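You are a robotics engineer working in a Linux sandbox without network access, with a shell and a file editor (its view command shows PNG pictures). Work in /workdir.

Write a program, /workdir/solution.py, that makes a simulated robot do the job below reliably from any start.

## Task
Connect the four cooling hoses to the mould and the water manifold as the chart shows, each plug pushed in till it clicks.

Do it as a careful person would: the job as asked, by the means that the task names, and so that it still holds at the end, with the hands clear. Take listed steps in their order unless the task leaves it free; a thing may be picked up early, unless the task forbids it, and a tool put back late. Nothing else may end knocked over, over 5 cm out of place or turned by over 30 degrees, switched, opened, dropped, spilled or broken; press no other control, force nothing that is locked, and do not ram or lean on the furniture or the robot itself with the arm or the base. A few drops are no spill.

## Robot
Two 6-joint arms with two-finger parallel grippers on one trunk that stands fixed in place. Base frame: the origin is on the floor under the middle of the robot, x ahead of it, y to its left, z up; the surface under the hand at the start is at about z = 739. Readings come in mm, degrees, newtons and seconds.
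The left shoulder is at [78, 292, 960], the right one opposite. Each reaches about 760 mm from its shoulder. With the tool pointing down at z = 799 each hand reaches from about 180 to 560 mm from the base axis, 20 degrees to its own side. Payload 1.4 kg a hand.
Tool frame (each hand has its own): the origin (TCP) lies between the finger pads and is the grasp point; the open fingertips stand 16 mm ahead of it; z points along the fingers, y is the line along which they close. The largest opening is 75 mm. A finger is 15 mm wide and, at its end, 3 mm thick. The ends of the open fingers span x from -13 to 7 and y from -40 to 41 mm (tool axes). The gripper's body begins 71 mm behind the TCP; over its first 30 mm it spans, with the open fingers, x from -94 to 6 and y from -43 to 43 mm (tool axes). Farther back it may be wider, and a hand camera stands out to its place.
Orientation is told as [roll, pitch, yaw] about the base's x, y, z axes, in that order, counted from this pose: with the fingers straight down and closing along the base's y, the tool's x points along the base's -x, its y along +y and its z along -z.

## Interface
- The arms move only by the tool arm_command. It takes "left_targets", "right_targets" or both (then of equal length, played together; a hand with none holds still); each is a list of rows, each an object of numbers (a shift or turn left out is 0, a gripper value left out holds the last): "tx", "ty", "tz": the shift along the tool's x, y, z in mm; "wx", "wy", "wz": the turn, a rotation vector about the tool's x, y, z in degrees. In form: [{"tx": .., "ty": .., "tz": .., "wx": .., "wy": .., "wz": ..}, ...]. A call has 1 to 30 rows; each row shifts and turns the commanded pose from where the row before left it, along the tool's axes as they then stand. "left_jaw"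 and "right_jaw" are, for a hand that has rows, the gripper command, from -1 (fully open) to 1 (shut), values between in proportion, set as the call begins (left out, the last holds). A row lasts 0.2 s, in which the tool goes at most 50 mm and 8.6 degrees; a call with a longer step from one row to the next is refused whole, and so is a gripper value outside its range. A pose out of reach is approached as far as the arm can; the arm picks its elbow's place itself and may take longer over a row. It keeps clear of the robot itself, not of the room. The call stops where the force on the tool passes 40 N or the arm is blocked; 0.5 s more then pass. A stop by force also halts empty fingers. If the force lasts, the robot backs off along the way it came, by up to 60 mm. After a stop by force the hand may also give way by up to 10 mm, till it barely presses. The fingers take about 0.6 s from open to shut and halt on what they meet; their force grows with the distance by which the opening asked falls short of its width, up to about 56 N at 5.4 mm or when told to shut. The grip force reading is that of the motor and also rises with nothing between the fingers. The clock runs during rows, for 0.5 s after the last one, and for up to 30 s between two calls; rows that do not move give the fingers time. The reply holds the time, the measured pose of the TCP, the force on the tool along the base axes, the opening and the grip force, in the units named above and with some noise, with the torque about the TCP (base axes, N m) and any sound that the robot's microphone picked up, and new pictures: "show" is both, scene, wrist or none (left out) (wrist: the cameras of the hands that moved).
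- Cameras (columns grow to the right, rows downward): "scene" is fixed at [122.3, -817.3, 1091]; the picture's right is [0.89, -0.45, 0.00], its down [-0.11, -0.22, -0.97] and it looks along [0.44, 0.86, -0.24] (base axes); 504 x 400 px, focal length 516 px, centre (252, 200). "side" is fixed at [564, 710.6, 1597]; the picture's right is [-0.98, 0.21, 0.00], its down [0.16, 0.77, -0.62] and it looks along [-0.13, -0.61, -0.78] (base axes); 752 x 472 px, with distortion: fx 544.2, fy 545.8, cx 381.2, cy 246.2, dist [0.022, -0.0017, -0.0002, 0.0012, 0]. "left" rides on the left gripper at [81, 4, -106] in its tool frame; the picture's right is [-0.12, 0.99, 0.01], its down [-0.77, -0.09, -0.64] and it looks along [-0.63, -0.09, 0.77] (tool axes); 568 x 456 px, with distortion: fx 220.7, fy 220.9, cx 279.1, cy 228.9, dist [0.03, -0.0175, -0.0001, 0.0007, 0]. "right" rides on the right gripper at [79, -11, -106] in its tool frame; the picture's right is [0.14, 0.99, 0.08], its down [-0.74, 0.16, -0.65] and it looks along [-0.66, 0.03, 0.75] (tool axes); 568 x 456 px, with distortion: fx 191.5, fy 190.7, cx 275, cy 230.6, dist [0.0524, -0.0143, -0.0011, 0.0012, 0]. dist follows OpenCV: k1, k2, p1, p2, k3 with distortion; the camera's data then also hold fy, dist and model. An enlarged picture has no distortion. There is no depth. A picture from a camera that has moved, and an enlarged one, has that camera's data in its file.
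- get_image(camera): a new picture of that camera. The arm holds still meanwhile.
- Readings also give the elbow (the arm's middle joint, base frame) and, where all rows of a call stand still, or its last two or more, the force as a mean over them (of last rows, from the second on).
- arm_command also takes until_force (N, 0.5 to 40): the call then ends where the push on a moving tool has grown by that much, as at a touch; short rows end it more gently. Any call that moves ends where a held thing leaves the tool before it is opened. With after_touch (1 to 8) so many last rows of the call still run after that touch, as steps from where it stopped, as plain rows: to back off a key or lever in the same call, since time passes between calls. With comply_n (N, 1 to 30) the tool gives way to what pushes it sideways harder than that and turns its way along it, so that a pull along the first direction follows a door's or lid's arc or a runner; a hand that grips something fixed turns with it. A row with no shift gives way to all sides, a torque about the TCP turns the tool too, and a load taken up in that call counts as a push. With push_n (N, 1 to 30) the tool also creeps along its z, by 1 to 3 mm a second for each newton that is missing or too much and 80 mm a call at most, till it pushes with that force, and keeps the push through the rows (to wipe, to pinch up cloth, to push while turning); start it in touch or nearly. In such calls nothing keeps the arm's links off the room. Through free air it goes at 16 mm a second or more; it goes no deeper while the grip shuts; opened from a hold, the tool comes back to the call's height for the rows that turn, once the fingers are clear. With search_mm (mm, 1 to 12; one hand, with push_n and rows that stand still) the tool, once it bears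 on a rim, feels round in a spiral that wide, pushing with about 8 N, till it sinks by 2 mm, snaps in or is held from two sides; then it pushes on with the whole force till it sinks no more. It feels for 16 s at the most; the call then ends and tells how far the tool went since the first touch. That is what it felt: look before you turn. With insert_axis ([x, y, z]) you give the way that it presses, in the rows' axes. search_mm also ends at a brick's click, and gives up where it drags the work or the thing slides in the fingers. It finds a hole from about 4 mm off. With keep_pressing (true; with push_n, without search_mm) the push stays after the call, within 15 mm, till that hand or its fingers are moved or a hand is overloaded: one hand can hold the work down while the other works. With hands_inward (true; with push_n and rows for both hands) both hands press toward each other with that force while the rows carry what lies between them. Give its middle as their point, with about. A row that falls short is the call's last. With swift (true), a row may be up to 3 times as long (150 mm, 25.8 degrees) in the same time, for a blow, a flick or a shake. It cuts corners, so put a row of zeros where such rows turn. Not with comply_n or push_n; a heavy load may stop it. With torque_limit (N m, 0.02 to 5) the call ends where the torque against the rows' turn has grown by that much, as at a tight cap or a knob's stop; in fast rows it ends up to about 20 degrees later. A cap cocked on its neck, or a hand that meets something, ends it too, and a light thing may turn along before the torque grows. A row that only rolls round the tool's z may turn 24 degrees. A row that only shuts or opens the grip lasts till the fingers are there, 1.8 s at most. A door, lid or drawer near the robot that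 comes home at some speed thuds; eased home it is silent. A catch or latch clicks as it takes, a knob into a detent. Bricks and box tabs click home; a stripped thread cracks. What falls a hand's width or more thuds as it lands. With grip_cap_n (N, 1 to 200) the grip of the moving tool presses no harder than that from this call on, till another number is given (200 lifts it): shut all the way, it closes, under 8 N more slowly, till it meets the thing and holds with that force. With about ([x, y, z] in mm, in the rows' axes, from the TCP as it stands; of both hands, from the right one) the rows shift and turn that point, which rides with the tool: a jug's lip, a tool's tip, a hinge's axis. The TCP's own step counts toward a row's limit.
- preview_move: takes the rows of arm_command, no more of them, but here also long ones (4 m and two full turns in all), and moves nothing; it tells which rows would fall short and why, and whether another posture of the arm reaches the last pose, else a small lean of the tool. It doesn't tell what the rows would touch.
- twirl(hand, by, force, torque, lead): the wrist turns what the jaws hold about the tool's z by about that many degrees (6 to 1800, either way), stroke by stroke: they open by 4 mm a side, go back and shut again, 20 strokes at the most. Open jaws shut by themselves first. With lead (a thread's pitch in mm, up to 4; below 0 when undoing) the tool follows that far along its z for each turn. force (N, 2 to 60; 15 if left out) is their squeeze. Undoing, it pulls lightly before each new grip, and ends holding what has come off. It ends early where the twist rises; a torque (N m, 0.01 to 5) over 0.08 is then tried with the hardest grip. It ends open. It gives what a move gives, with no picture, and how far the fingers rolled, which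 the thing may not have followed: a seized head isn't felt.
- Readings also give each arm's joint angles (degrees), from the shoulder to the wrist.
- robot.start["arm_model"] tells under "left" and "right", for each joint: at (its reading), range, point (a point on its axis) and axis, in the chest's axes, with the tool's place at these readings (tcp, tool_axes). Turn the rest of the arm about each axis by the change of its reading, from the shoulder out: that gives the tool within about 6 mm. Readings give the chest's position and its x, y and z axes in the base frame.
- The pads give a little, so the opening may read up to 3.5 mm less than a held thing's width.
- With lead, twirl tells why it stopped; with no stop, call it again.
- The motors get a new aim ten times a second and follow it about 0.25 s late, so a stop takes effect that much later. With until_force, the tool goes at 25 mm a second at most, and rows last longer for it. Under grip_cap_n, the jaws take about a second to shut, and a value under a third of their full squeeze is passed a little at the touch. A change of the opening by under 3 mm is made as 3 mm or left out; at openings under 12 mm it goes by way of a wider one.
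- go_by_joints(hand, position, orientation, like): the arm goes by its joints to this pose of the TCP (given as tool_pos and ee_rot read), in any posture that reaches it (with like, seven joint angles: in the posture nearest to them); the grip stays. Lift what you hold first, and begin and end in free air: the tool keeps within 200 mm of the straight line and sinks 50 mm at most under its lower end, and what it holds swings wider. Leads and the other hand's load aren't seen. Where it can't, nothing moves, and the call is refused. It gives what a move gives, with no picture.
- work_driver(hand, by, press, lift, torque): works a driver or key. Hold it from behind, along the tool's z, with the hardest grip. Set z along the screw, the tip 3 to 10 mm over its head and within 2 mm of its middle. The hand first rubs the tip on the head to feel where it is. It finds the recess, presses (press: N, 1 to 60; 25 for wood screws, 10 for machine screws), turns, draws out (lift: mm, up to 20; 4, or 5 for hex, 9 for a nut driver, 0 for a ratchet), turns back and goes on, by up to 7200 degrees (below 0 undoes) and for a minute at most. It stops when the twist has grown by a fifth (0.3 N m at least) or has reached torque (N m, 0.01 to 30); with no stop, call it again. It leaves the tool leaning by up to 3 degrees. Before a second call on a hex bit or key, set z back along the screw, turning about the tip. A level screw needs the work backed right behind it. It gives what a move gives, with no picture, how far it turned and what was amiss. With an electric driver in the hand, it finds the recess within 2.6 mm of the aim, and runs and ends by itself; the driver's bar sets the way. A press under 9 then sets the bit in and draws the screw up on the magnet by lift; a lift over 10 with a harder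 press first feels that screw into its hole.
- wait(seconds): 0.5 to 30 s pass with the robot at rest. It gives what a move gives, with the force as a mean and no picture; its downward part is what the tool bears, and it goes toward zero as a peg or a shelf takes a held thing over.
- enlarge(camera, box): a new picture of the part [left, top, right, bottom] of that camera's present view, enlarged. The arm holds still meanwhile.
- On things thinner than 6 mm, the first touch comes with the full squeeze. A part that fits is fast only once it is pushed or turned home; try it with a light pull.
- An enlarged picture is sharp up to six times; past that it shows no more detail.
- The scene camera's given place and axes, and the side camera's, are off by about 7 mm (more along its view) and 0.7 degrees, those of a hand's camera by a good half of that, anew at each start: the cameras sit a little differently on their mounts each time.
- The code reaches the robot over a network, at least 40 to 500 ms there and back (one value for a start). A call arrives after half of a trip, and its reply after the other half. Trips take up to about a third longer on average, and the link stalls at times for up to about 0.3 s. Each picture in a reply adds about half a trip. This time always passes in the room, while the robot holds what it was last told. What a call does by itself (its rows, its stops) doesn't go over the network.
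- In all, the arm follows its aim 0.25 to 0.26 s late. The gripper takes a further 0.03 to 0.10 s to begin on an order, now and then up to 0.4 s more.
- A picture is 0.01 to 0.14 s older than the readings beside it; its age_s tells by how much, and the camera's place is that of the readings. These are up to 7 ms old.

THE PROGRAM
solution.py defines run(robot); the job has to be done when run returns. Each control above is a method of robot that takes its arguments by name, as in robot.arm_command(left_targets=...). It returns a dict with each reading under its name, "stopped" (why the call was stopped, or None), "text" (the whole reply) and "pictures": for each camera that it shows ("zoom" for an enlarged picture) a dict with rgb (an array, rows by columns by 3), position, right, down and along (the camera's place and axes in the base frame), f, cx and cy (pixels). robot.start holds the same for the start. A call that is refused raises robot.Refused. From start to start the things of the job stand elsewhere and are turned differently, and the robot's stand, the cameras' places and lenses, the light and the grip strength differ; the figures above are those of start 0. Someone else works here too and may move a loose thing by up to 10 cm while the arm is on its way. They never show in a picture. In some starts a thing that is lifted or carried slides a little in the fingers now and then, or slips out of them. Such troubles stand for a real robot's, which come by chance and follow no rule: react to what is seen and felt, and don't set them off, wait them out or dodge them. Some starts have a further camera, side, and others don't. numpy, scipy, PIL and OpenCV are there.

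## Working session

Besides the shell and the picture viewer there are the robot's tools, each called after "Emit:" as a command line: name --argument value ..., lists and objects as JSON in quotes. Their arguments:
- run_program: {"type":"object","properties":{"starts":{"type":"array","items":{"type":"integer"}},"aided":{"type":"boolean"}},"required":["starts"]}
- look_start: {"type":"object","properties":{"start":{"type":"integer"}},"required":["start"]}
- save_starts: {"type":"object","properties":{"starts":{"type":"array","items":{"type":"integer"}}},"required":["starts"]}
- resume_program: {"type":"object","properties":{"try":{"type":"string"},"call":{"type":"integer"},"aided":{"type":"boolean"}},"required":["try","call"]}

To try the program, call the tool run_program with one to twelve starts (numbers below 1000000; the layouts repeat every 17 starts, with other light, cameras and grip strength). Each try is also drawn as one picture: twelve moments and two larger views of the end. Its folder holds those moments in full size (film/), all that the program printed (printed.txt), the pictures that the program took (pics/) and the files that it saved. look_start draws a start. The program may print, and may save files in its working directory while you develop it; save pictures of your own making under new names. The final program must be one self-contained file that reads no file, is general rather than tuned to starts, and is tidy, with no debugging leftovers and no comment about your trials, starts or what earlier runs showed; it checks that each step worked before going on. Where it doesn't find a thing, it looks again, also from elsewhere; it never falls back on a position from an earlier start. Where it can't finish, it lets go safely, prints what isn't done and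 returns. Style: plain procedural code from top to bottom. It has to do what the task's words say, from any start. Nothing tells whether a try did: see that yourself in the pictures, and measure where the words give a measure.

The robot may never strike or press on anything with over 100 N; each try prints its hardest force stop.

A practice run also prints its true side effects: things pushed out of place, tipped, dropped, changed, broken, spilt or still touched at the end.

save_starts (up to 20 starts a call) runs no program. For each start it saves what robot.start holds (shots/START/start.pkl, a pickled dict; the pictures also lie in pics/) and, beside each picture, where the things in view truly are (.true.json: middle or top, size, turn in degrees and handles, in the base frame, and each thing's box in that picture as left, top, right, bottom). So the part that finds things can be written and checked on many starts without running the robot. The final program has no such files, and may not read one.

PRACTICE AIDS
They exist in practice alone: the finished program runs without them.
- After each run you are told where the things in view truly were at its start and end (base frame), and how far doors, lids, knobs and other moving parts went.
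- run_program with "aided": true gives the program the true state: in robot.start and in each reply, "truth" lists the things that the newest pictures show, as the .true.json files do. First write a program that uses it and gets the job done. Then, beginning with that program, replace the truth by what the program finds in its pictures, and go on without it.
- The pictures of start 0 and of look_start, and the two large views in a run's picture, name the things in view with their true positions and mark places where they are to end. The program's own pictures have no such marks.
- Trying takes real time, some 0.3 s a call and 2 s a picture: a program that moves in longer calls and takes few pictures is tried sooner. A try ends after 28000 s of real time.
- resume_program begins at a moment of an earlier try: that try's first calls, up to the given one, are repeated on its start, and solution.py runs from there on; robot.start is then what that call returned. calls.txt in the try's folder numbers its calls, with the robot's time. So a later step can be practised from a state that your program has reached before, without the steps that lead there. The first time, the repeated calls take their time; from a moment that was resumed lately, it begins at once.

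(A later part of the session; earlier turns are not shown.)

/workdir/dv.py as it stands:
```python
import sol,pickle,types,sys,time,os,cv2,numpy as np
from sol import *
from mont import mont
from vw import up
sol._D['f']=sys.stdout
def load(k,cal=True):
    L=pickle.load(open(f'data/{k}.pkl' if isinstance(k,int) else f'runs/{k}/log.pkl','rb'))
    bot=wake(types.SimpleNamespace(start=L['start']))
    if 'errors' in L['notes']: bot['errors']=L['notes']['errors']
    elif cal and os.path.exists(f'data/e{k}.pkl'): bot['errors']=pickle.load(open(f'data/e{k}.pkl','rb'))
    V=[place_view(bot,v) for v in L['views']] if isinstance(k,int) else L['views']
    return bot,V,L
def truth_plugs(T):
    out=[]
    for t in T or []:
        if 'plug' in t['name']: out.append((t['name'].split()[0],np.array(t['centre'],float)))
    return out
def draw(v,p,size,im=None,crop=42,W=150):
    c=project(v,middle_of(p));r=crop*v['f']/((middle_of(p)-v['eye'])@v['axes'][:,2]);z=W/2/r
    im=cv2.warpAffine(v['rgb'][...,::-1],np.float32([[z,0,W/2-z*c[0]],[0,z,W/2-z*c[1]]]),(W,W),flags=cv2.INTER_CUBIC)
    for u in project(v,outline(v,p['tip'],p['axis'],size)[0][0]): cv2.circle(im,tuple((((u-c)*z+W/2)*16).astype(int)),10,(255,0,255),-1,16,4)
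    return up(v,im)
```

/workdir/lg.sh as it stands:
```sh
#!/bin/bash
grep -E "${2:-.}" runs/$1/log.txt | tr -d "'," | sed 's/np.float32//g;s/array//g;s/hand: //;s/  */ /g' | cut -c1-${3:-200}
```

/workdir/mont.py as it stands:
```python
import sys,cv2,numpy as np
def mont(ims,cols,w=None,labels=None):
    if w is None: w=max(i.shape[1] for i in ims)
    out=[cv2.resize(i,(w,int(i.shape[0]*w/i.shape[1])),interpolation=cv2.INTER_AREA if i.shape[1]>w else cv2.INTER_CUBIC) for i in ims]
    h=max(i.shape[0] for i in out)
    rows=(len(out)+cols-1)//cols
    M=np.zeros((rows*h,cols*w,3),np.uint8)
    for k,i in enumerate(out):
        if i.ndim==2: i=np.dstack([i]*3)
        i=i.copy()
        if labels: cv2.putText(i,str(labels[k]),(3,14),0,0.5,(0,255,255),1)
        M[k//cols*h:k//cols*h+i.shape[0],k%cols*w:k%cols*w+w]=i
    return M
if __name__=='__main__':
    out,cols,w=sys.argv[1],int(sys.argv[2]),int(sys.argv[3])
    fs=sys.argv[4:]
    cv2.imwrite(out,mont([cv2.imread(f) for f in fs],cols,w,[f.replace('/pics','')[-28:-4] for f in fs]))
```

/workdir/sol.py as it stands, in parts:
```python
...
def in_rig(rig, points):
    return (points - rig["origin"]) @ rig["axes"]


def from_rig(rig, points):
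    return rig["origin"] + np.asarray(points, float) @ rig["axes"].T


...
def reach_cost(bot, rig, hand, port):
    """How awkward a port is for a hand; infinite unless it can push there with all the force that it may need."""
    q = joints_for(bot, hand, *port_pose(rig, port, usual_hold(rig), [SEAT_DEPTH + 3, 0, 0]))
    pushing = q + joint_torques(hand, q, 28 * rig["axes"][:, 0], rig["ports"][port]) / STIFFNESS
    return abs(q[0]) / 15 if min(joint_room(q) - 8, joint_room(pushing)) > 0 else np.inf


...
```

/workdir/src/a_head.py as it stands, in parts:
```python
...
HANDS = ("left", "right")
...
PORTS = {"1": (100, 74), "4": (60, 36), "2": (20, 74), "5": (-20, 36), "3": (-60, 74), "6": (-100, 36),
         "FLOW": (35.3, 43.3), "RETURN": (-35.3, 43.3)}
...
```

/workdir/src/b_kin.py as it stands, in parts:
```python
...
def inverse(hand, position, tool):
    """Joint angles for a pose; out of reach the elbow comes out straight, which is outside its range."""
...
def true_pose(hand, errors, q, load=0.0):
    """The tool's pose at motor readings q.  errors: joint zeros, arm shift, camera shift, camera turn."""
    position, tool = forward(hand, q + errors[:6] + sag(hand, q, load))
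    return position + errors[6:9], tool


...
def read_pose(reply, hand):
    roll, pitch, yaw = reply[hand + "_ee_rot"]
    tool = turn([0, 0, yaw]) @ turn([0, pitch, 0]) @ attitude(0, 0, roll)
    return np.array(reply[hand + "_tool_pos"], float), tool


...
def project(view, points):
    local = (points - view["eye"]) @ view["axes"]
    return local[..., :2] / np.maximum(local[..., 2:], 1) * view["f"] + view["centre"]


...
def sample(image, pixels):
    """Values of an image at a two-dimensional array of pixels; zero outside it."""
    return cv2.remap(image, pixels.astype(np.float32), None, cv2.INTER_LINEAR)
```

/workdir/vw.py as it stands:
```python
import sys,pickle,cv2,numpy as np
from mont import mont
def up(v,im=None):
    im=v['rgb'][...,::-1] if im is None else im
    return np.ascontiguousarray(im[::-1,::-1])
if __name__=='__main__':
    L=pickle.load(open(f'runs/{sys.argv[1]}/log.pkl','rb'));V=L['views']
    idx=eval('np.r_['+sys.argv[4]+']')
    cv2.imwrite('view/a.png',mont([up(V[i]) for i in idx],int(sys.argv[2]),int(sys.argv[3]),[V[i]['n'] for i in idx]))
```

View /workdir/runs/011_start0/film.png

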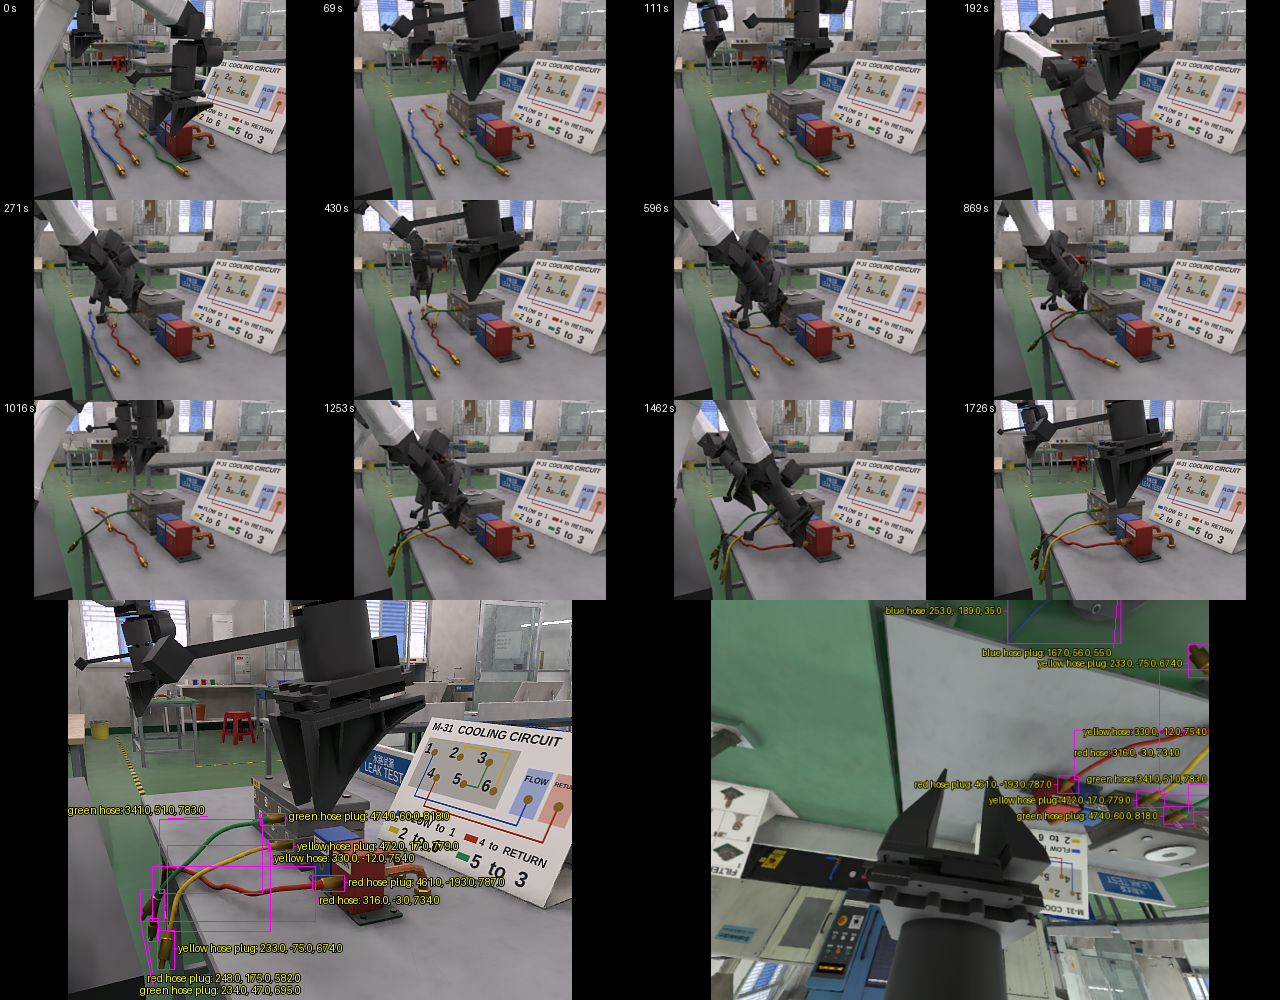

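```bash
cd /workdir && cat > t10.py <<'E'
from dv import *
bot,V,L=load('011_start0')
rig=L['notes']['rig']
print(rig['origin'],rig['yaw'],rig['size'])
for cmd,o in L['trace']:
    if 1005<o['time_s']<1110 and 'left' in cmd:
        qc=inverse('left',*cmd['left']);q=inverse('left',*read_pose(o,'left'))
        p,R=true_pose('left',bot['errors']['left'],q)
        print(o['time_s'],in_rig(rig,p),q,'err',q-qc,o['left_contact_force'],o['left_width'])
E
python3 t10.py
```

```text
[486.  115.9 737.7] -3.864394138474412 1.0458459563576075
1006.9 [-94.8 231.9  17. ] [  -0.3   40.2  106.5   43.3  -34.6 -108.5] err [ 0.3 -0.6 -1.5  0.9 -1.1  1. ] [0.1, -1.0, 2.2] 0.0
1008.3 [-91.7 234.7  18.1] [   0.1   40.   106.3   42.7  -34.8 -108.3] err [ 0.3 -0.1 -0.1 -0.6 -0.2  0.3] [-0.4, 0.0, 0.0] 26.0
1009.5 [-90.6 227.   45.3] [  -1.3   37.1  104.    49.5  -34.8 -109.6] err [ 0.4  0.3 -0.3 -0.3 -0.5  0.6] [0.1, -0.5, -0.7] 26.0
1011.5 [-85.5 209.8 170.5] [  -4.    27.    89.    76.5  -34.4 -112.9] err [ 0.3  0.2 -0.2 -0.  -0.7  0.4] [2.7, -1.1, 0.0] 26.0
1016.3 [-68.1  27.1 259.3] [-22.6  36.3  51.5  87.6  -0.5   2.6] err [ 0.1 -0.3  0.2 -0.4 -0.7  0. ] [-1.5, 1.4, -1.2] 0.0
1031.6 [-125.1  208.3  166.5] [ 10.3  11.4 108.1  58.3  -7.9 -83.3] err [ 0.2  0.7 -1.2  0.4 -0.   0.7] [1.0, -0.4, 0.7] 29.9
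1032.4 [-125.1  208.3  166.5] [ 10.3  11.4 108.1  58.3  -7.9 -83.3] err [ 0.2  0.7 -1.2  0.4 -0.   0.7] [0.6, -0.5, 0.9] 29.9
1036.0 [-120.2  179.    86. ] [ -12.3   28.   110.3   56.3  -39.4 -113.6] err [ 0.3 -0.3 -0.5  0.1 -0.1  0.2] [-0.6, 0.2, 1.0] 29.9
1037.6 [-122.   188.7   42.1] [  -9.7   31.7  115.8   43.3  -38.  -108.7] err [ 0.3 -0.4 -0.4  0.2 -0.6  0.2] [0.1, -1.4, 0.7] 29.9
1042.4 [-120.9  189.5   40.2] [  -9.3   32.   115.7   42.8  -37.8 -108.1] err [ 0.6 -0.1 -0.6 -0.3 -0.4  0.8] [0.4, -1.5, 0.0] 29.9
1047.2 [-125.4  185.8   37.6] [ -10.    32.2  116.4   42.8  -37.5 -108.9] err [ 0.4 -0.1 -0.3 -0.5 -0.3  0.7] [-0.2, -0.7, -0.3] 29.9
1049.2 [-129.7  189.9   17. ] [  -9.6   35.8  116.9   39.6  -38.1 -107.7] err [ 0.3 -0.5 -0.8  1.8 -0.9  1.2] [0.5, -0.4, 1.0] 29.9
1050.8 [-130.1  190.1   17. ] [  -9.5   35.8  116.9   39.7  -38.1 -107.5] err [0.  0.  0.  0.  0.  0.1] [0.0, -0.3, 0.7] 36.1
1051.9 [-129.1  181.4   42.2] [ -11.1   32.5  115.    46.2  -37.9 -109.5] err [ 0.2  0.4  0.3 -0.6 -0.2  0.3] [2.7, -0.1, -0.6] 36.1
1053.9 [-126.   163.9  167.1] [ -14.1   20.3  100.8   74.9  -37.2 -113.1] err [ 0.3  0.   0.8 -0.7 -0.4  0.5] [-1.7, 1.6, -1.0] 36.1
1058.5 [-199.9  228.4  259.3] [15.1  3.9 96.6 78.2  0.1 -4.8] err [ 0.1  0.1  0.1 -0.2 -0.1 -0.1] [1.4, -0.7, -0.1] 0.0
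1068.5 [-128.6  255.5  164.8] [ 18.7  12.7 106.9  59.6  -7.7 -93.4] err [ 0.4 -0.1  0.2 -0.2  0.2  0.3] [1.1, 0.4, 0.1] 29.9
1071.6 [-104.3  235.5   85.4] [   1.6   38.9   91.8   71.1  -31.4 -115.3] err [ 0.2 -0.3  0.1 -0.5  0.4  0.3] [2.0, -0.9, 0.2] 29.9
1073.5 [-116.1  236.    39.9] [   1.9   34.2  110.1   47.4  -31.6 -113.8] err [-0.  -0.3  0.2 -0.8  0.  -0.1] [1.3, -0.6, 0.7] 29.9
1078.0 [-119.   235.9   37.6] [   1.9   34.3  110.7   47.   -31.6 -113.8] err [ 0.  -0.2  0.9 -1.2  0.  -0.1] [0.7, -0.1, 0.8] 29.9
1082.6 [-117.4  235.9   40.1] [   1.9   34.8  109.3   48.7  -31.6 -113.7] err [ 0.   0.1  0.1 -0.4  0.1 -0.1] [0.4, -0.2, 0.1] 29.9
1087.2 [-119.2  235.    39.5] [   1.7   34.3  110.2   48.   -31.7 -113.8] err [-0.1 -0.2  0.6 -0.8  0.  -0.2] [0.9, -0.7, -0.4] 29.9
1089.2 [-116.8  236.8   30.9] [   1.9   35.6  110.4   45.8  -31.9 -113.1] err [-0.  -2.8 -0.1  1.9 -0.2  0.4] [-2.2, -0.6, 10.1] 29.9
1091.2 [-114.8  238.5   31. ] [   1.7   36.1  109.7   46.2  -32.8 -113.1] err [-0.2 -2.2 -0.8  2.2 -1.1  0.3] [-0.7, -1.0, 9.1] 0.0
1092.6 [-115.3  240.3   32.4] [   1.7   36.   109.8   46.3  -33.6 -113.3] err [-0.  -0.1  0.1  0.2 -0.7 -0.2] [-0.3, -0.4, 0.3] 26.0
1093.8 [-113.7  231.2   57.4] [   0.4   33.1  107.6   52.6  -32.8 -115.1] err [ 0.   0.2  0.5 -0.3 -0.3 -0.4] [0.2, 0.1, -2.1] 26.0
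1095.5 [-106.   215.7  167.8] [  -2.2   24.3   93.4   77.   -32.1 -117.8] err [ 0.1 -0.   0.7 -0.4 -0.3 -0.1] [-1.9, 0.6, -1.8] 26.0
1099.9 [-151.7   79.6  257.2] [-15.5  14.   85.1  79.7   0.1 -15.4] err [ 0.1 -0.3  1.1 -0.6 -0.1 -0.1] [0.5, -0.4, -0.1] 0.0
```

```bash
cd /workdir && cat > t10.py <<'E'
from dv import *
bot,V,L=load('011_start0')
rig=L['notes']['rig']
for cmd,o in L['trace']:
    if 990<o['time_s']<1150 and 'left' in cmd and np.linalg.norm(o['left_contact_force'])>5:
        qc=inverse('left',*cmd['left']);q=inverse('left',*read_pose(o,'left'))
        p,R=true_pose('left',bot['errors']['left'],q)
        print(o['time_s'],in_rig(rig,p),q,'err',q-qc,o['left_contact_force'],o['left_ft_torque'],o['left_width'])
print([(v['n'],v['t'],v['hand'][0]) for v in V if 970<v['t']<1140])
E
python3 t10.py; ./lg.sh 011_start0 'above|behind' 260 | sed -n 1,40p; grep -n -i "truth\|aided" runs/011_start0/printed.txt | head; cat runs/011_start0/printed.txt | head -30
```

```text
1004.9 [-93.7 228.1  31.4] [  -0.9   38.   106.1   45.7  -34.5 -108.8] err [-0.4 -2.8 -1.8  3.3 -1.1  0.7] [-2.1, -3.3, 12.3] [-0.02, 0.16, 0.05] 30.1
1089.2 [-116.8  236.8   30.9] [   1.9   35.6  110.4   45.8  -31.9 -113.1] err [-0.  -2.8 -0.1  1.9 -0.2  0.4] [-2.2, -0.6, 10.1] [-0.08, 0.14, 0.05] 29.9
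1091.2 [-114.8  238.5   31. ] [   1.7   36.1  109.7   46.2  -32.8 -113.1] err [-0.2 -2.2 -0.8  2.2 -1.1  0.3] [-0.7, -1.0, 9.1] [-0.04, 0.06, 0.0] 0.0
1127.8 [-121.8  242.4   32.5] [   2.    34.7  112.1   44.4  -34.1 -111. ] err [-0.1 -3.3 -0.1  2.4 -0.1  0.3] [-2.5, -2.1, 12.2] [-0.04, 0.1, 0.1] 22.0
[(134, 971.7, 'l'), (135, 971.7, 'l'), (136, 971.7, 'r'), (137, 971.7, 'r'), (138, 984.1, 'l'), (139, 987.5, 'l'), (140, 1016.3, 'l'), (141, 1016.3, 'l'), (142, 1016.3, 'r'), (143, 1016.3, 'r'), (144, 1032.4, 'l'), (145, 1036.0, 'l'), (146, 1058.5, 'l'), (147, 1058.5, 'l'), (148, 1058.5, 'r'), (149, 1058.5, 'r'), (150, 1068.5, 'l'), (151, 1071.6, 'l'), (152, 1099.9, 'l'), (153, 1099.9, 'l'), (154, 1099.9, 'r'), (155, 1099.9, 'r'), (156, 1111.7, 'l'), (157, 1115.0, 'l'), (158, 1139.3, 'l'), (159, 1139.3, 'l'), (160, 1139.3, 'r'), (161, 1139.3, 'r')]
 above 54 [(([-77.7 -41.6 11. ]) [(1.0)])] {left yaw: 0 lean: 33.0 back: 42.5 roll: 0 opening: 22}
 behind 55 [-77.6 -41.8 9.6] 2.1 1.0 0.78 {left yaw: 0 lean: 33.0 back: 42.5 roll: 0 opening: 22}
 above 60 [(([ -31. -115.4 9.8]) [(0.99581057)])] {right yaw: 0 lean: 33.0 back: 42.5 roll: -16 opening: 30}
 behind 61 [ -30.9 -116.5 7.9] -4.23 0.95 0.72 {right yaw: 0 lean: 33.0 back: 42.5 roll: -16 opening: 30}
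 above 68 [(([-138.8 -449.2 7.6]) [(0.83185667)])] {left yaw: 0 lean: 33.0 back: 42.5 roll: 16 opening: 30}
 behind 69 [-137.3 -450.4 5.8] -0.93 0.75 0.82 {left yaw: 0 lean: 33.0 back: 42.5 roll: 16 opening: 30}
 above 86 [(([-97.4 134. 8. ]) [(0.9697939)])] {left yaw: 0 lean: 33.0 back: 42.5 roll: 0 opening: 30}
 behind 87 [-98.1 132.1 11.4] -6.24 0.97 0.77 {left yaw: 0 lean: 33.0 back: 42.5 roll: 0 opening: 30}
 above 92 [(([-105.8 -34.7 11.2]) [(1.0)])] {left yaw: 0 lean: 33.0 back: 42.5 roll: 0 opening: 30}
 behind 93 [-105.7 -34.7 9.9] 1.5 1.0 0.75 {left yaw: 0 lean: 33.0 back: 42.5 roll: 0 opening: 30}
 above 110 [(([ -78.6 -372.9 12.6]) [(1.0)])] None
 above 115 [] None
 above 120 [(([-177.2 225.6 11.8]) [(0.9782032)])] {left yaw: 0 lean: 33.0 back: 42.5 roll: 0 opening: 22}
 behind 121 [-177.1 225. 12.5] 3.38 0.97 0.75 {left yaw: 0 lean: 33.0 back: 42.5 roll: 0 opening: 22}
 above 138 [(([-113.3 272.1 11.2]) [(1.0)])] {left yaw: 0 lean: 33.0 back: 42.5 roll: 0 opening: 30}
 behind 139 [-113.2 272.1 10.5] 2.42 1.0 0.79 {left yaw: 0 lean: 33.0 back: 42.5 roll: 0 opening: 30}
 above 144 [(([-133. 233.1 13.3]) [(0.9999615)])] {left yaw: 0 lean: 33.0 back: 42.5 roll: 0 opening: 30}
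 behind 145 [-132.9 232.8 13.5] 6.1 1.0 0.69 {left yaw: 0 lean: 33.0 back: 42.5 roll: 0 opening: 30}
 above 150 [(([-138.5 276.6 11.3]) [(1.0)])] {left yaw: 0 lean: 33.0 back: 42.5 roll: 8 opening: 30}
 behind 151 [-138.2 276.4 10.8] 1.13 1.0 0.77 {left yaw: 0 lean: 33.0 back: 42.5 roll: 0 opening: 30}
 above 156 [(([-141.8 283. 11.2]) [(1.0)])] {left yaw: 0 lean: 33.0 back: 42.5 roll: 0 opening: 22}
 behind 157 [-141.7 283. 10.9] 3.17 1.0 0.78 {left yaw: 0 lean: 33.0 back: 42.5 roll: 0 opening: 22}
 above 162 [(([-101. -369.6 12.1]) [(1.0)])] None
 above 167 [(([-122.4 -61. 10. ]) [(0.99834776)])] {left yaw: 0 lean: 33.0 back: 42.5 roll: 0 opening: 30}
 behind 168 [-122.4 -60.9 9.1] -0.89 0.99 0.7 {left yaw: 0 lean: 33.0 back: 42.5 roll: 0 opening: 30}
 above 185 [(([ -78.1 -357.9 11. ]) [(0.99855477)])] {right yaw: 0 lean: 33.0 back: 42.5 roll: 0 opening: 30}
 behind 186 [ -77.8 -358.3 8.7] 2.27 1.0 0.81 {right yaw: 0 lean: 33.0 back: 42.5 roll: 0 opening: 30}
 above 211 [] None
 above 216 [] None
 above 221 [] None
 above 226 [] None
 above 231 [] None
Connected: {'3': 'green', '6': 'yellow', 'RETURN': 'red'}
```

```bash
cd /workdir && cat mont.py && cat > ortho.py <<'E'
from dv import *
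def ortho(rig,views,s=0.5,X=(-260,80),Y=(-640,560),h=5):
    y,x=np.meshgrid(np.arange(Y[1],Y[0],-1/s),np.arange(X[1],X[0],-1/s))
    P=from_rig(rig,np.dstack([x,y,0*x+h]))
    out=np.zeros(x.shape+(3,),np.uint8);best=np.full(x.shape,1e9)
    for v in views:
        im=sample(cv2.GaussianBlur(v['rgb'],(0,0),1),project(v,P));d=np.linalg.norm(P-v['eye'],axis=2)+1e9*(im.max(axis=2)==0)+400*(im.max(axis=2)<60)
        m=d<best;out[m]=im[m];best[m]=d[m]
    out=np.ascontiguousarray(out[...,::-1])
    for n,p in rig['ports'].items():
        l=in_rig(rig,p);c=(int((Y[1]-l[1])*s),int((X[1]-l[0])*s))
        cv2.circle(out,c,3,{'1':(255,0,0),'FLOW':(255,0,0),'4':(0,0,255),'RETURN':(0,0,255),'2':(0,255,255),'6':(0,255,255)}.get(n,(0,200,0)),-1)
    for yy in (300,-300):
        l=in_rig(rig,np.array([270,yy,740]));cv2.circle(out,(int((Y[1]-l[1])*s),out.shape[0]-4),4,(255,255,255),-1)
    return out
if __name__=='__main__':
    ims=[]
    for k in range(17):
        bot,V,L=load(k);rig=pickle.load(open(f'data/r{k}.pkl','rb'))
        ims.append(ortho(rig,V[40:44]))
    cv2.imwrite('view/a.png',mont(ims,3,600,list(range(17))))
E
python3 ortho.py
```

```text
import sys,cv2,numpy as np
def mont(ims,cols,w=None,labels=None):
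    if w is None: w=max(i.shape[1] for i in ims)
    out=[cv2.resize(i,(w,int(i.shape[0]*w/i.shape[1])),interpolation=cv2.INTER_AREA if i.shape[1]>w else cv2.INTER_CUBIC) for i in ims]
    h=max(i.shape[0] for i in out)
    rows=(len(out)+cols-1)//cols
    M=np.zeros((rows*h,cols*w,3),np.uint8)
    for k,i in enumerate(out):
        if i.ndim==2: i=np.dstack([i]*3)
        i=i.copy()
        if labels: cv2.putText(i,str(labels[k]),(3,14),0,0.5,(0,255,255),1)
        M[k//cols*h:k//cols*h+i.shape[0],k%cols*w:k%cols*w+w]=i
    return M
if __name__=='__main__':
    out,cols,w=sys.argv[1],int(sys.argv[2]),int(sys.argv[3])
    fs=sys.argv[4:]
    cv2.imwrite(out,mont([cv2.imread(f) for f in fs],cols,w,[f.replace('/pics','')[-28:-4] for f in fs]))
```

View /workdir/view/a.png

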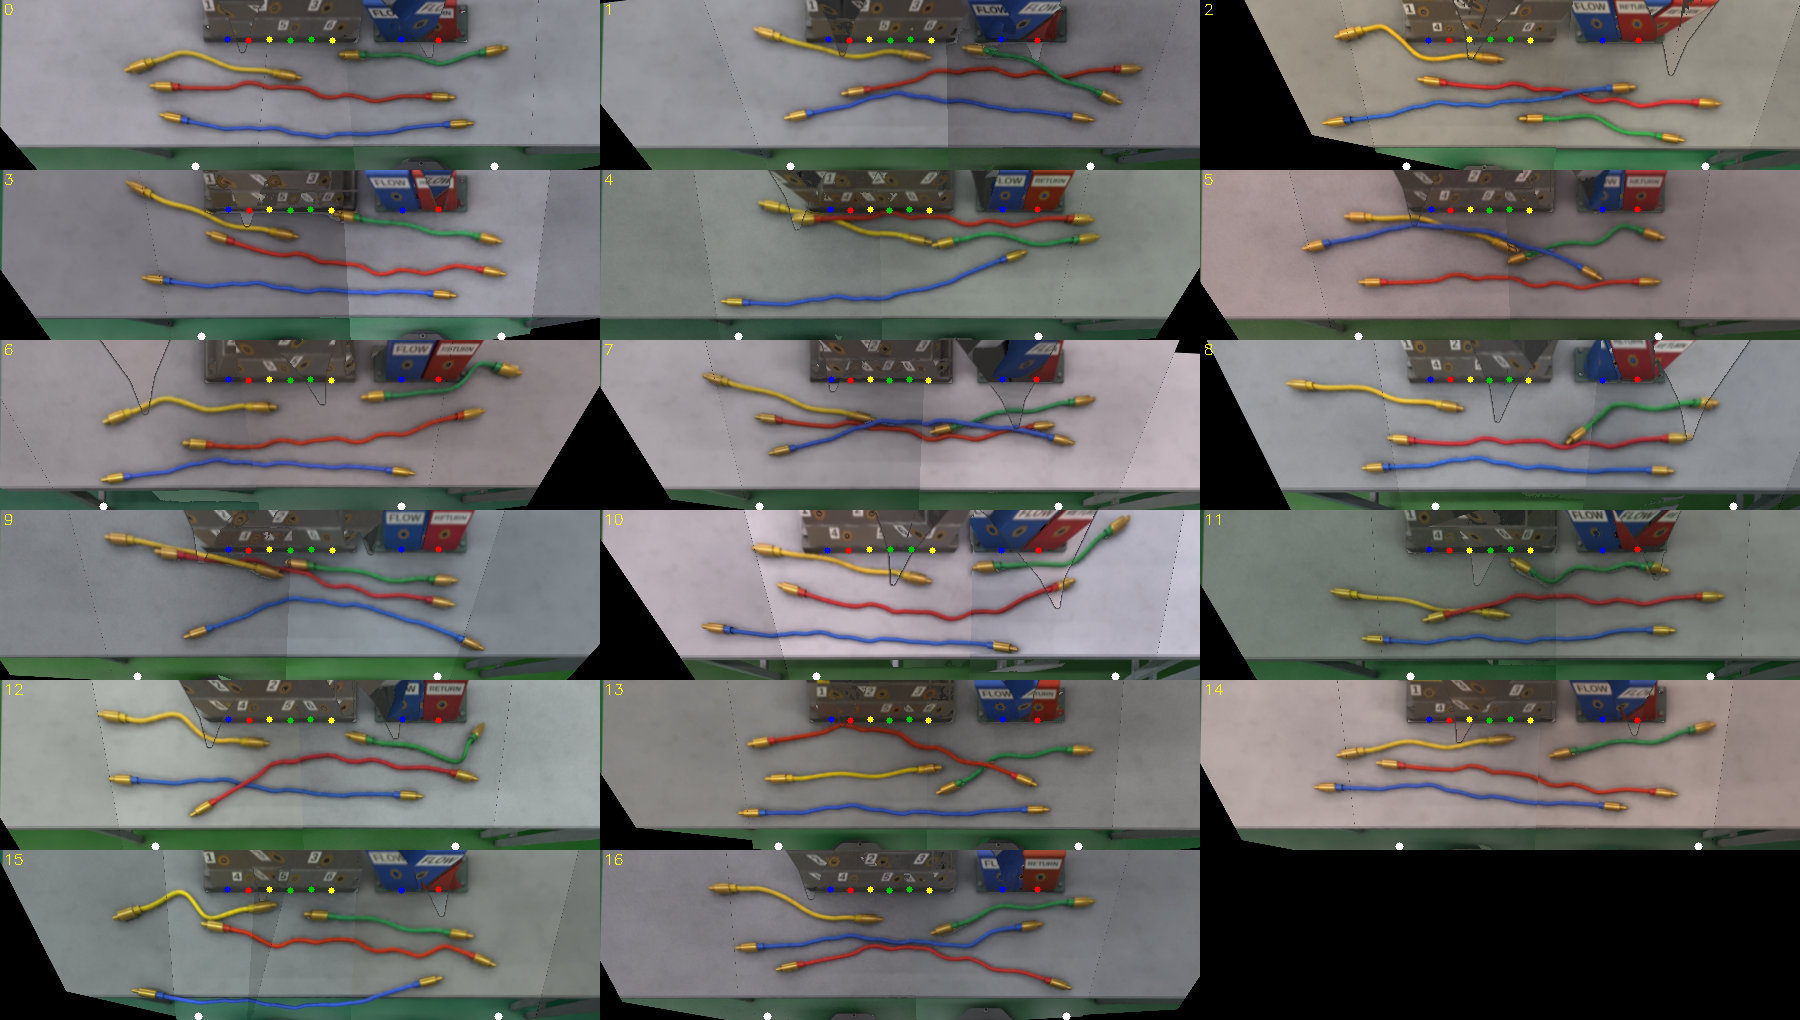

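```bash
cd /workdir && ls runs/011_start0/pics | head -8; ls runs/011_start0/pics | wc -l; du -sh runs/011_start0/* ; df -h /workdir | tail -1; cat > t11.py <<'E'
from dv import *
for k in range(17):
    bot,V,L=load(k);rig=pickle.load(open(f'data/r{k}.pkl','rb'));rig['seated']={}
    print(k,rig['origin'][:2],round(rig['yaw']),' '.join(p+':'+''.join(h[0] for h in HANDS if reach_cost(bot,rig,h,p)<np.inf) for p in PORTS))
bot,V,L=load('011_start0');print([(v['n'],v['call'],v['rgb'].shape) for v in V[:3]+V[-2:]])
E
python3 t11.py; ls runs/011_start0/pics | tail -3
```

```text
000_left.json
000_left.png
000_right.json
000_right.png
000_scene.json
000_scene.png
000_side.json
000_side.png
472
20K	runs/011_start0/calls.txt
3.0M	runs/011_start0/film
1.4M	runs/011_start0/film.png
177M	runs/011_start0/log.pkl
32K	runs/011_start0/log.txt
76M	runs/011_start0/pics
4.0K	runs/011_start0/printed.txt
60K	runs/011_start0/solution.py
/dev/vda        252G  3.3G   78G   4% /
0 [485.7 115.4] -4 1:l 4:l 2:l 5:lr 3:lr 6:lr FLOW:lr RETURN:r
1 [490.5 117.5] -1 1:l 4:l 2:l 5:lr 3:lr 6:lr FLOW:lr RETURN:r
2 [481.  169.5] 5 1:l 4:l 2:l 5:l 3:lr 6:lr FLOW:lr RETURN:r
3 [480.3 132.2] -3 1:l 4:l 2:l 5:lr 3:lr 6:lr FLOW:lr RETURN:r
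4 [485.5  12. ] -1 1:lr 4:lr 2:lr 5:lr 3:lr 6:lr FLOW:r RETURN:r
5 [508.1  45.8] -3 1:l 4:lr 2:lr 5:lr 3:lr 6:lr FLOW:r RETURN:r
6 [505.1 -86.7] -8 1:lr 4:lr 2:lr 5:lr 3:r 6:r FLOW:r RETURN:r
7 [507.   69.7] 3 1:l 4:l 2:lr 5:lr 3:lr 6:lr FLOW:r RETURN:r
8 [534.9 242.3] 7 1:l 4:l 2:l 5:l 3:l 6:l FLOW:lr RETURN:r
9 [496.9  20.6] 1 1:lr 4:lr 2:lr 5:lr 3:lr 6:lr FLOW:r RETURN:r
10 [532.9 187.4] 3 1:l 4:l 2:l 5:l 3:l 6:lr FLOW:lr RETURN:r
11 [520.7 161.9] 0 1:l 4:l 2:l 5:l 3:lr 6:lr FLOW:lr RETURN:r
12 [503.4  45.1] -2 1:l 4:lr 2:lr 5:lr 3:lr 6:lr FLOW:r RETURN:r
13 [465.9  96.7] 0 1:l 4:l 2:lr 5:lr 3:lr 6:lr FLOW:r RETURN:r
14 [477.1 154.2] 4 1:l 4:l 2:l 5:lr 3:lr 6:lr FLOW:lr RETURN:r
15 [488.  148.3] 3 1:l 4:l 2:l 5:lr 3:lr 6:lr FLOW:lr RETURN:r
16 [472.6  61.8] -3 1:l 4:lr 2:lr 5:lr 3:lr 6:lr FLOW:r RETURN:r
[(0, 2, (453, 568, 3)), (1, 3, (453, 568, 3)), (2, 4, (453, 568, 3)), (230, 864, (453, 568, 3)), (231, 867, (453, 568, 3))]
926_zoom.png
929_zoom.json
929_zoom.png
```

```bash
cd /workdir && grep -B14 -A2 "snap" runs/011_start0/log.txt | grep -v settle | cut -c1-110; grep -A6 entered runs/011_start0/log.txt | grep -E "entered|push 6|push 12" | awk '{printf "%s", $0; if ($1=="push" && $2=="12.0") print ""}' | sed 's/  */ /g' | head -20
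```

```text
  port 80 0.94 [ 0.  -1.4  0.8]
  port 81 0.8 [ 0.  -1.   0.8]
  hold 80 0.81 [ 37.1  -0.4 -16.7] [ -0.4 -10.1]
  fits 9.54 9.54
  entered (0, 2) [1.8 0.9 1. ]
  push 3.0 [2.6 1.2 0.8] 0.93
  push 6.0 [4.4 1.7 0.5] 6.5
  push 9.0 [7.4 2.1 0.4] 7.73
  push 12.0 [8.6 2.7 0.2] 10.72
  push 15.0 [9.4 3.1 0. ] 15.41
  push 18.0 [ 9.6  3.8 -0.3] 17.41
   !! t 401.4 call 221 ['heard: snap']
  push 21.0 [13.6  4.1 -1. ] 19.68
  eased [14.1  1.6  0.6] True
--
  port 179 0.94 [-0.   0.4  0.8]
  port 180 0.86 [ 0.  -0.8  0.8]
  hold 179 0.6 [47.2 -0.5 -1.5] [-0.7 -2. ]
  fits 6.11 6.11
  entered (0, 2) [ 0.4  1.5 -0.4]
  push 3.0 [2.3 0.9 0.7] 3.3
  push 6.0 [3.7 1.6 0.3] 6.47
  push 9.0 [7.7 1.9 0.4] 7.92
  push 12.0 [9.  2.5 0.3] 11.93
  push 15.0 [ 9.4  2.7 -0.3] 13.47
  push 18.0 [ 9.7  3.4 -0.4] 24.06
   !! t 1388.2 call 684 ['heard: snap']
  push 21.0 [14.1  3.9 -0.4] 20.07
  eased [14.5  1.3  1. ] True
--
  port 197 0.93 [ 0.  -1.4  0. ]
  port 198 0.8 [-0.   0.8  0.4]
  hold 197 0.75 [ 39.    0.5 -13.9] [  0.6 -10.7]
  fits 14.01 14.01
  entered (0, 2) [-0.1 -1.3 -2.7]
  push 3.0 [ 1.6 -0.9  0.8] 2.66
  push 6.0 [ 2.1 -1.6  0.9] 3.59
  push 9.0 [ 3.8 -2.2  0.8] 7.36
  push 12.0 [ 7.4 -3.   0.5] 11.44
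  push 15.0 [ 8.7 -3.3  0.1] 11.87
  push 18.0 [ 9.  -3.9 -0.1] 16.98
   !! t 1616.6 call 798 ['heard: snap']
  push 21.0 [13.  -4.1 -0.4] 20.57
  eased [13.7 -0.8  0.4] True
 entered (0, 0) [-1.3 1.6 -4.3] push 6.0 [-1. 3.3 -3.2] 5.08 push 12.0 [-0.9 4.3 -2.9] 11.65
 entered (0, 0) [ 0.1 1.4 -7.9] push 6.0 [-0. 2.1 -6.3] 5.34 push 12.0 [-0.2 2.8 -6.4] 11.24
 entered (0, -2) [-0.6 1.3 -4.6] push 6.0 [-0.3 3. -4.1] 5.65 push 12.0 [-0.4 3.7 -3.9] 11.9
 entered (2, 0) [ 0.4 2.8 -4.2] push 6.0 [ 0.1 3.2 -3.5] 5.68 push 12.0 [ 0.3 4. -3.8] 8.66
 entered (-2, 0) [ 0.2 0. -6. ] push 6.0 [ 0.4 0.9 -4.4] 6.47 push 12.0 [ 0.3 2.1 -4.8] 11.31
 entered (0, 2) [1.8 0.9 1. ] push 6.0 [4.4 1.7 0.5] 6.5 push 12.0 [8.6 2.7 0.2] 10.72
 entered (0, 0) [-0.5 2.5 -5.9] push 6.0 [-0.6 3.7 -4.9] 5.22 push 12.0 [-0. 4.4 -4.5] 7.89
 entered (0, 0) [-0.3 2.7 -6.9] push 6.0 [-0.1 3.5 -6. ] 6.83 push 12.0 [-0.1 4.5 -6.2] 11.43
 entered (0, -2) [-0.3 2.1 -8.6] push 6.0 [ 0.1 3.2 -7.3] 7.05 push 12.0 [ 0.1 4.5 -7.8] 12.27
 entered (2, 0) [-0.6 5. -5.6] push 6.0 [-0.4 6.3 -4.4] 4.96 push 12.0 [-0.5 7.1 -4.8] 11.15
 entered (-2, 0) [-0.2 -0.9 -2.3] push 6.0 [-0. 0.2 -2. ] 2.47 push 12.0 [-0.3 1.3 -2.3] 12.21
 entered (0, 2) [-0.4 2.2 -3. ] push 6.0 [-0.3 3.4 -1.7] 5.16 push 12.0 [-0.1 4.4 -2. ] 12.42
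 entered (0, 0) [-0.7 1.7 -3.4] push 6.0 [-1.2 2. -3.4] 6.34 push 12.0 [-1.5 2.5 -3.5] 11.4
 entered (0, 0) [ 0.4 0.2 -3.7] push 6.0 [ 0.1 1.3 -2.5] 5.65 push 12.0 [-0. 1.9 -2.7] 13.3
 entered (0, -2) [-0.2 2. -7.9] push 6.0 [-0.5 2.7 -6.8] 5.8 push 12.0 [-0.7 3.3 -7. ] 13.19
 entered (2, 0) [ 0.4 0.7 -4. ] push 6.0 [ 0.4 2.3 -1.2] 6.42 push 12.0 [ 0.2 2.8 -1.9] 14.42
 entered (-2, 0) [-0.6 -2.8 -4.6] push 6.0 [-0.7 -1.1 -1.5] 5.46 push 12.0 [-0.6 -0.5 -1.9] 11.93
 entered (0, 0) [-0.1 2.3 -6.4] push 6.0 [-0.3 2.7 -5.2] 8.96 push 12.0 [-0.5 3.5 -4.9] 9.99
 entered (0, 0) [ 0.1 5. -5. ] push 6.0 [-0.3 5.7 -4.5] 6.14 push 12.0 [-0.4 6.7 -4.3] 12.73
 entered (0, -2) [ 0.2 2.2 -5.3] push 6.0 [ 0.3 3.4 -4.5] 6.46 push 12.0 [ 0.5 4.3 -3.8] 13.49
```

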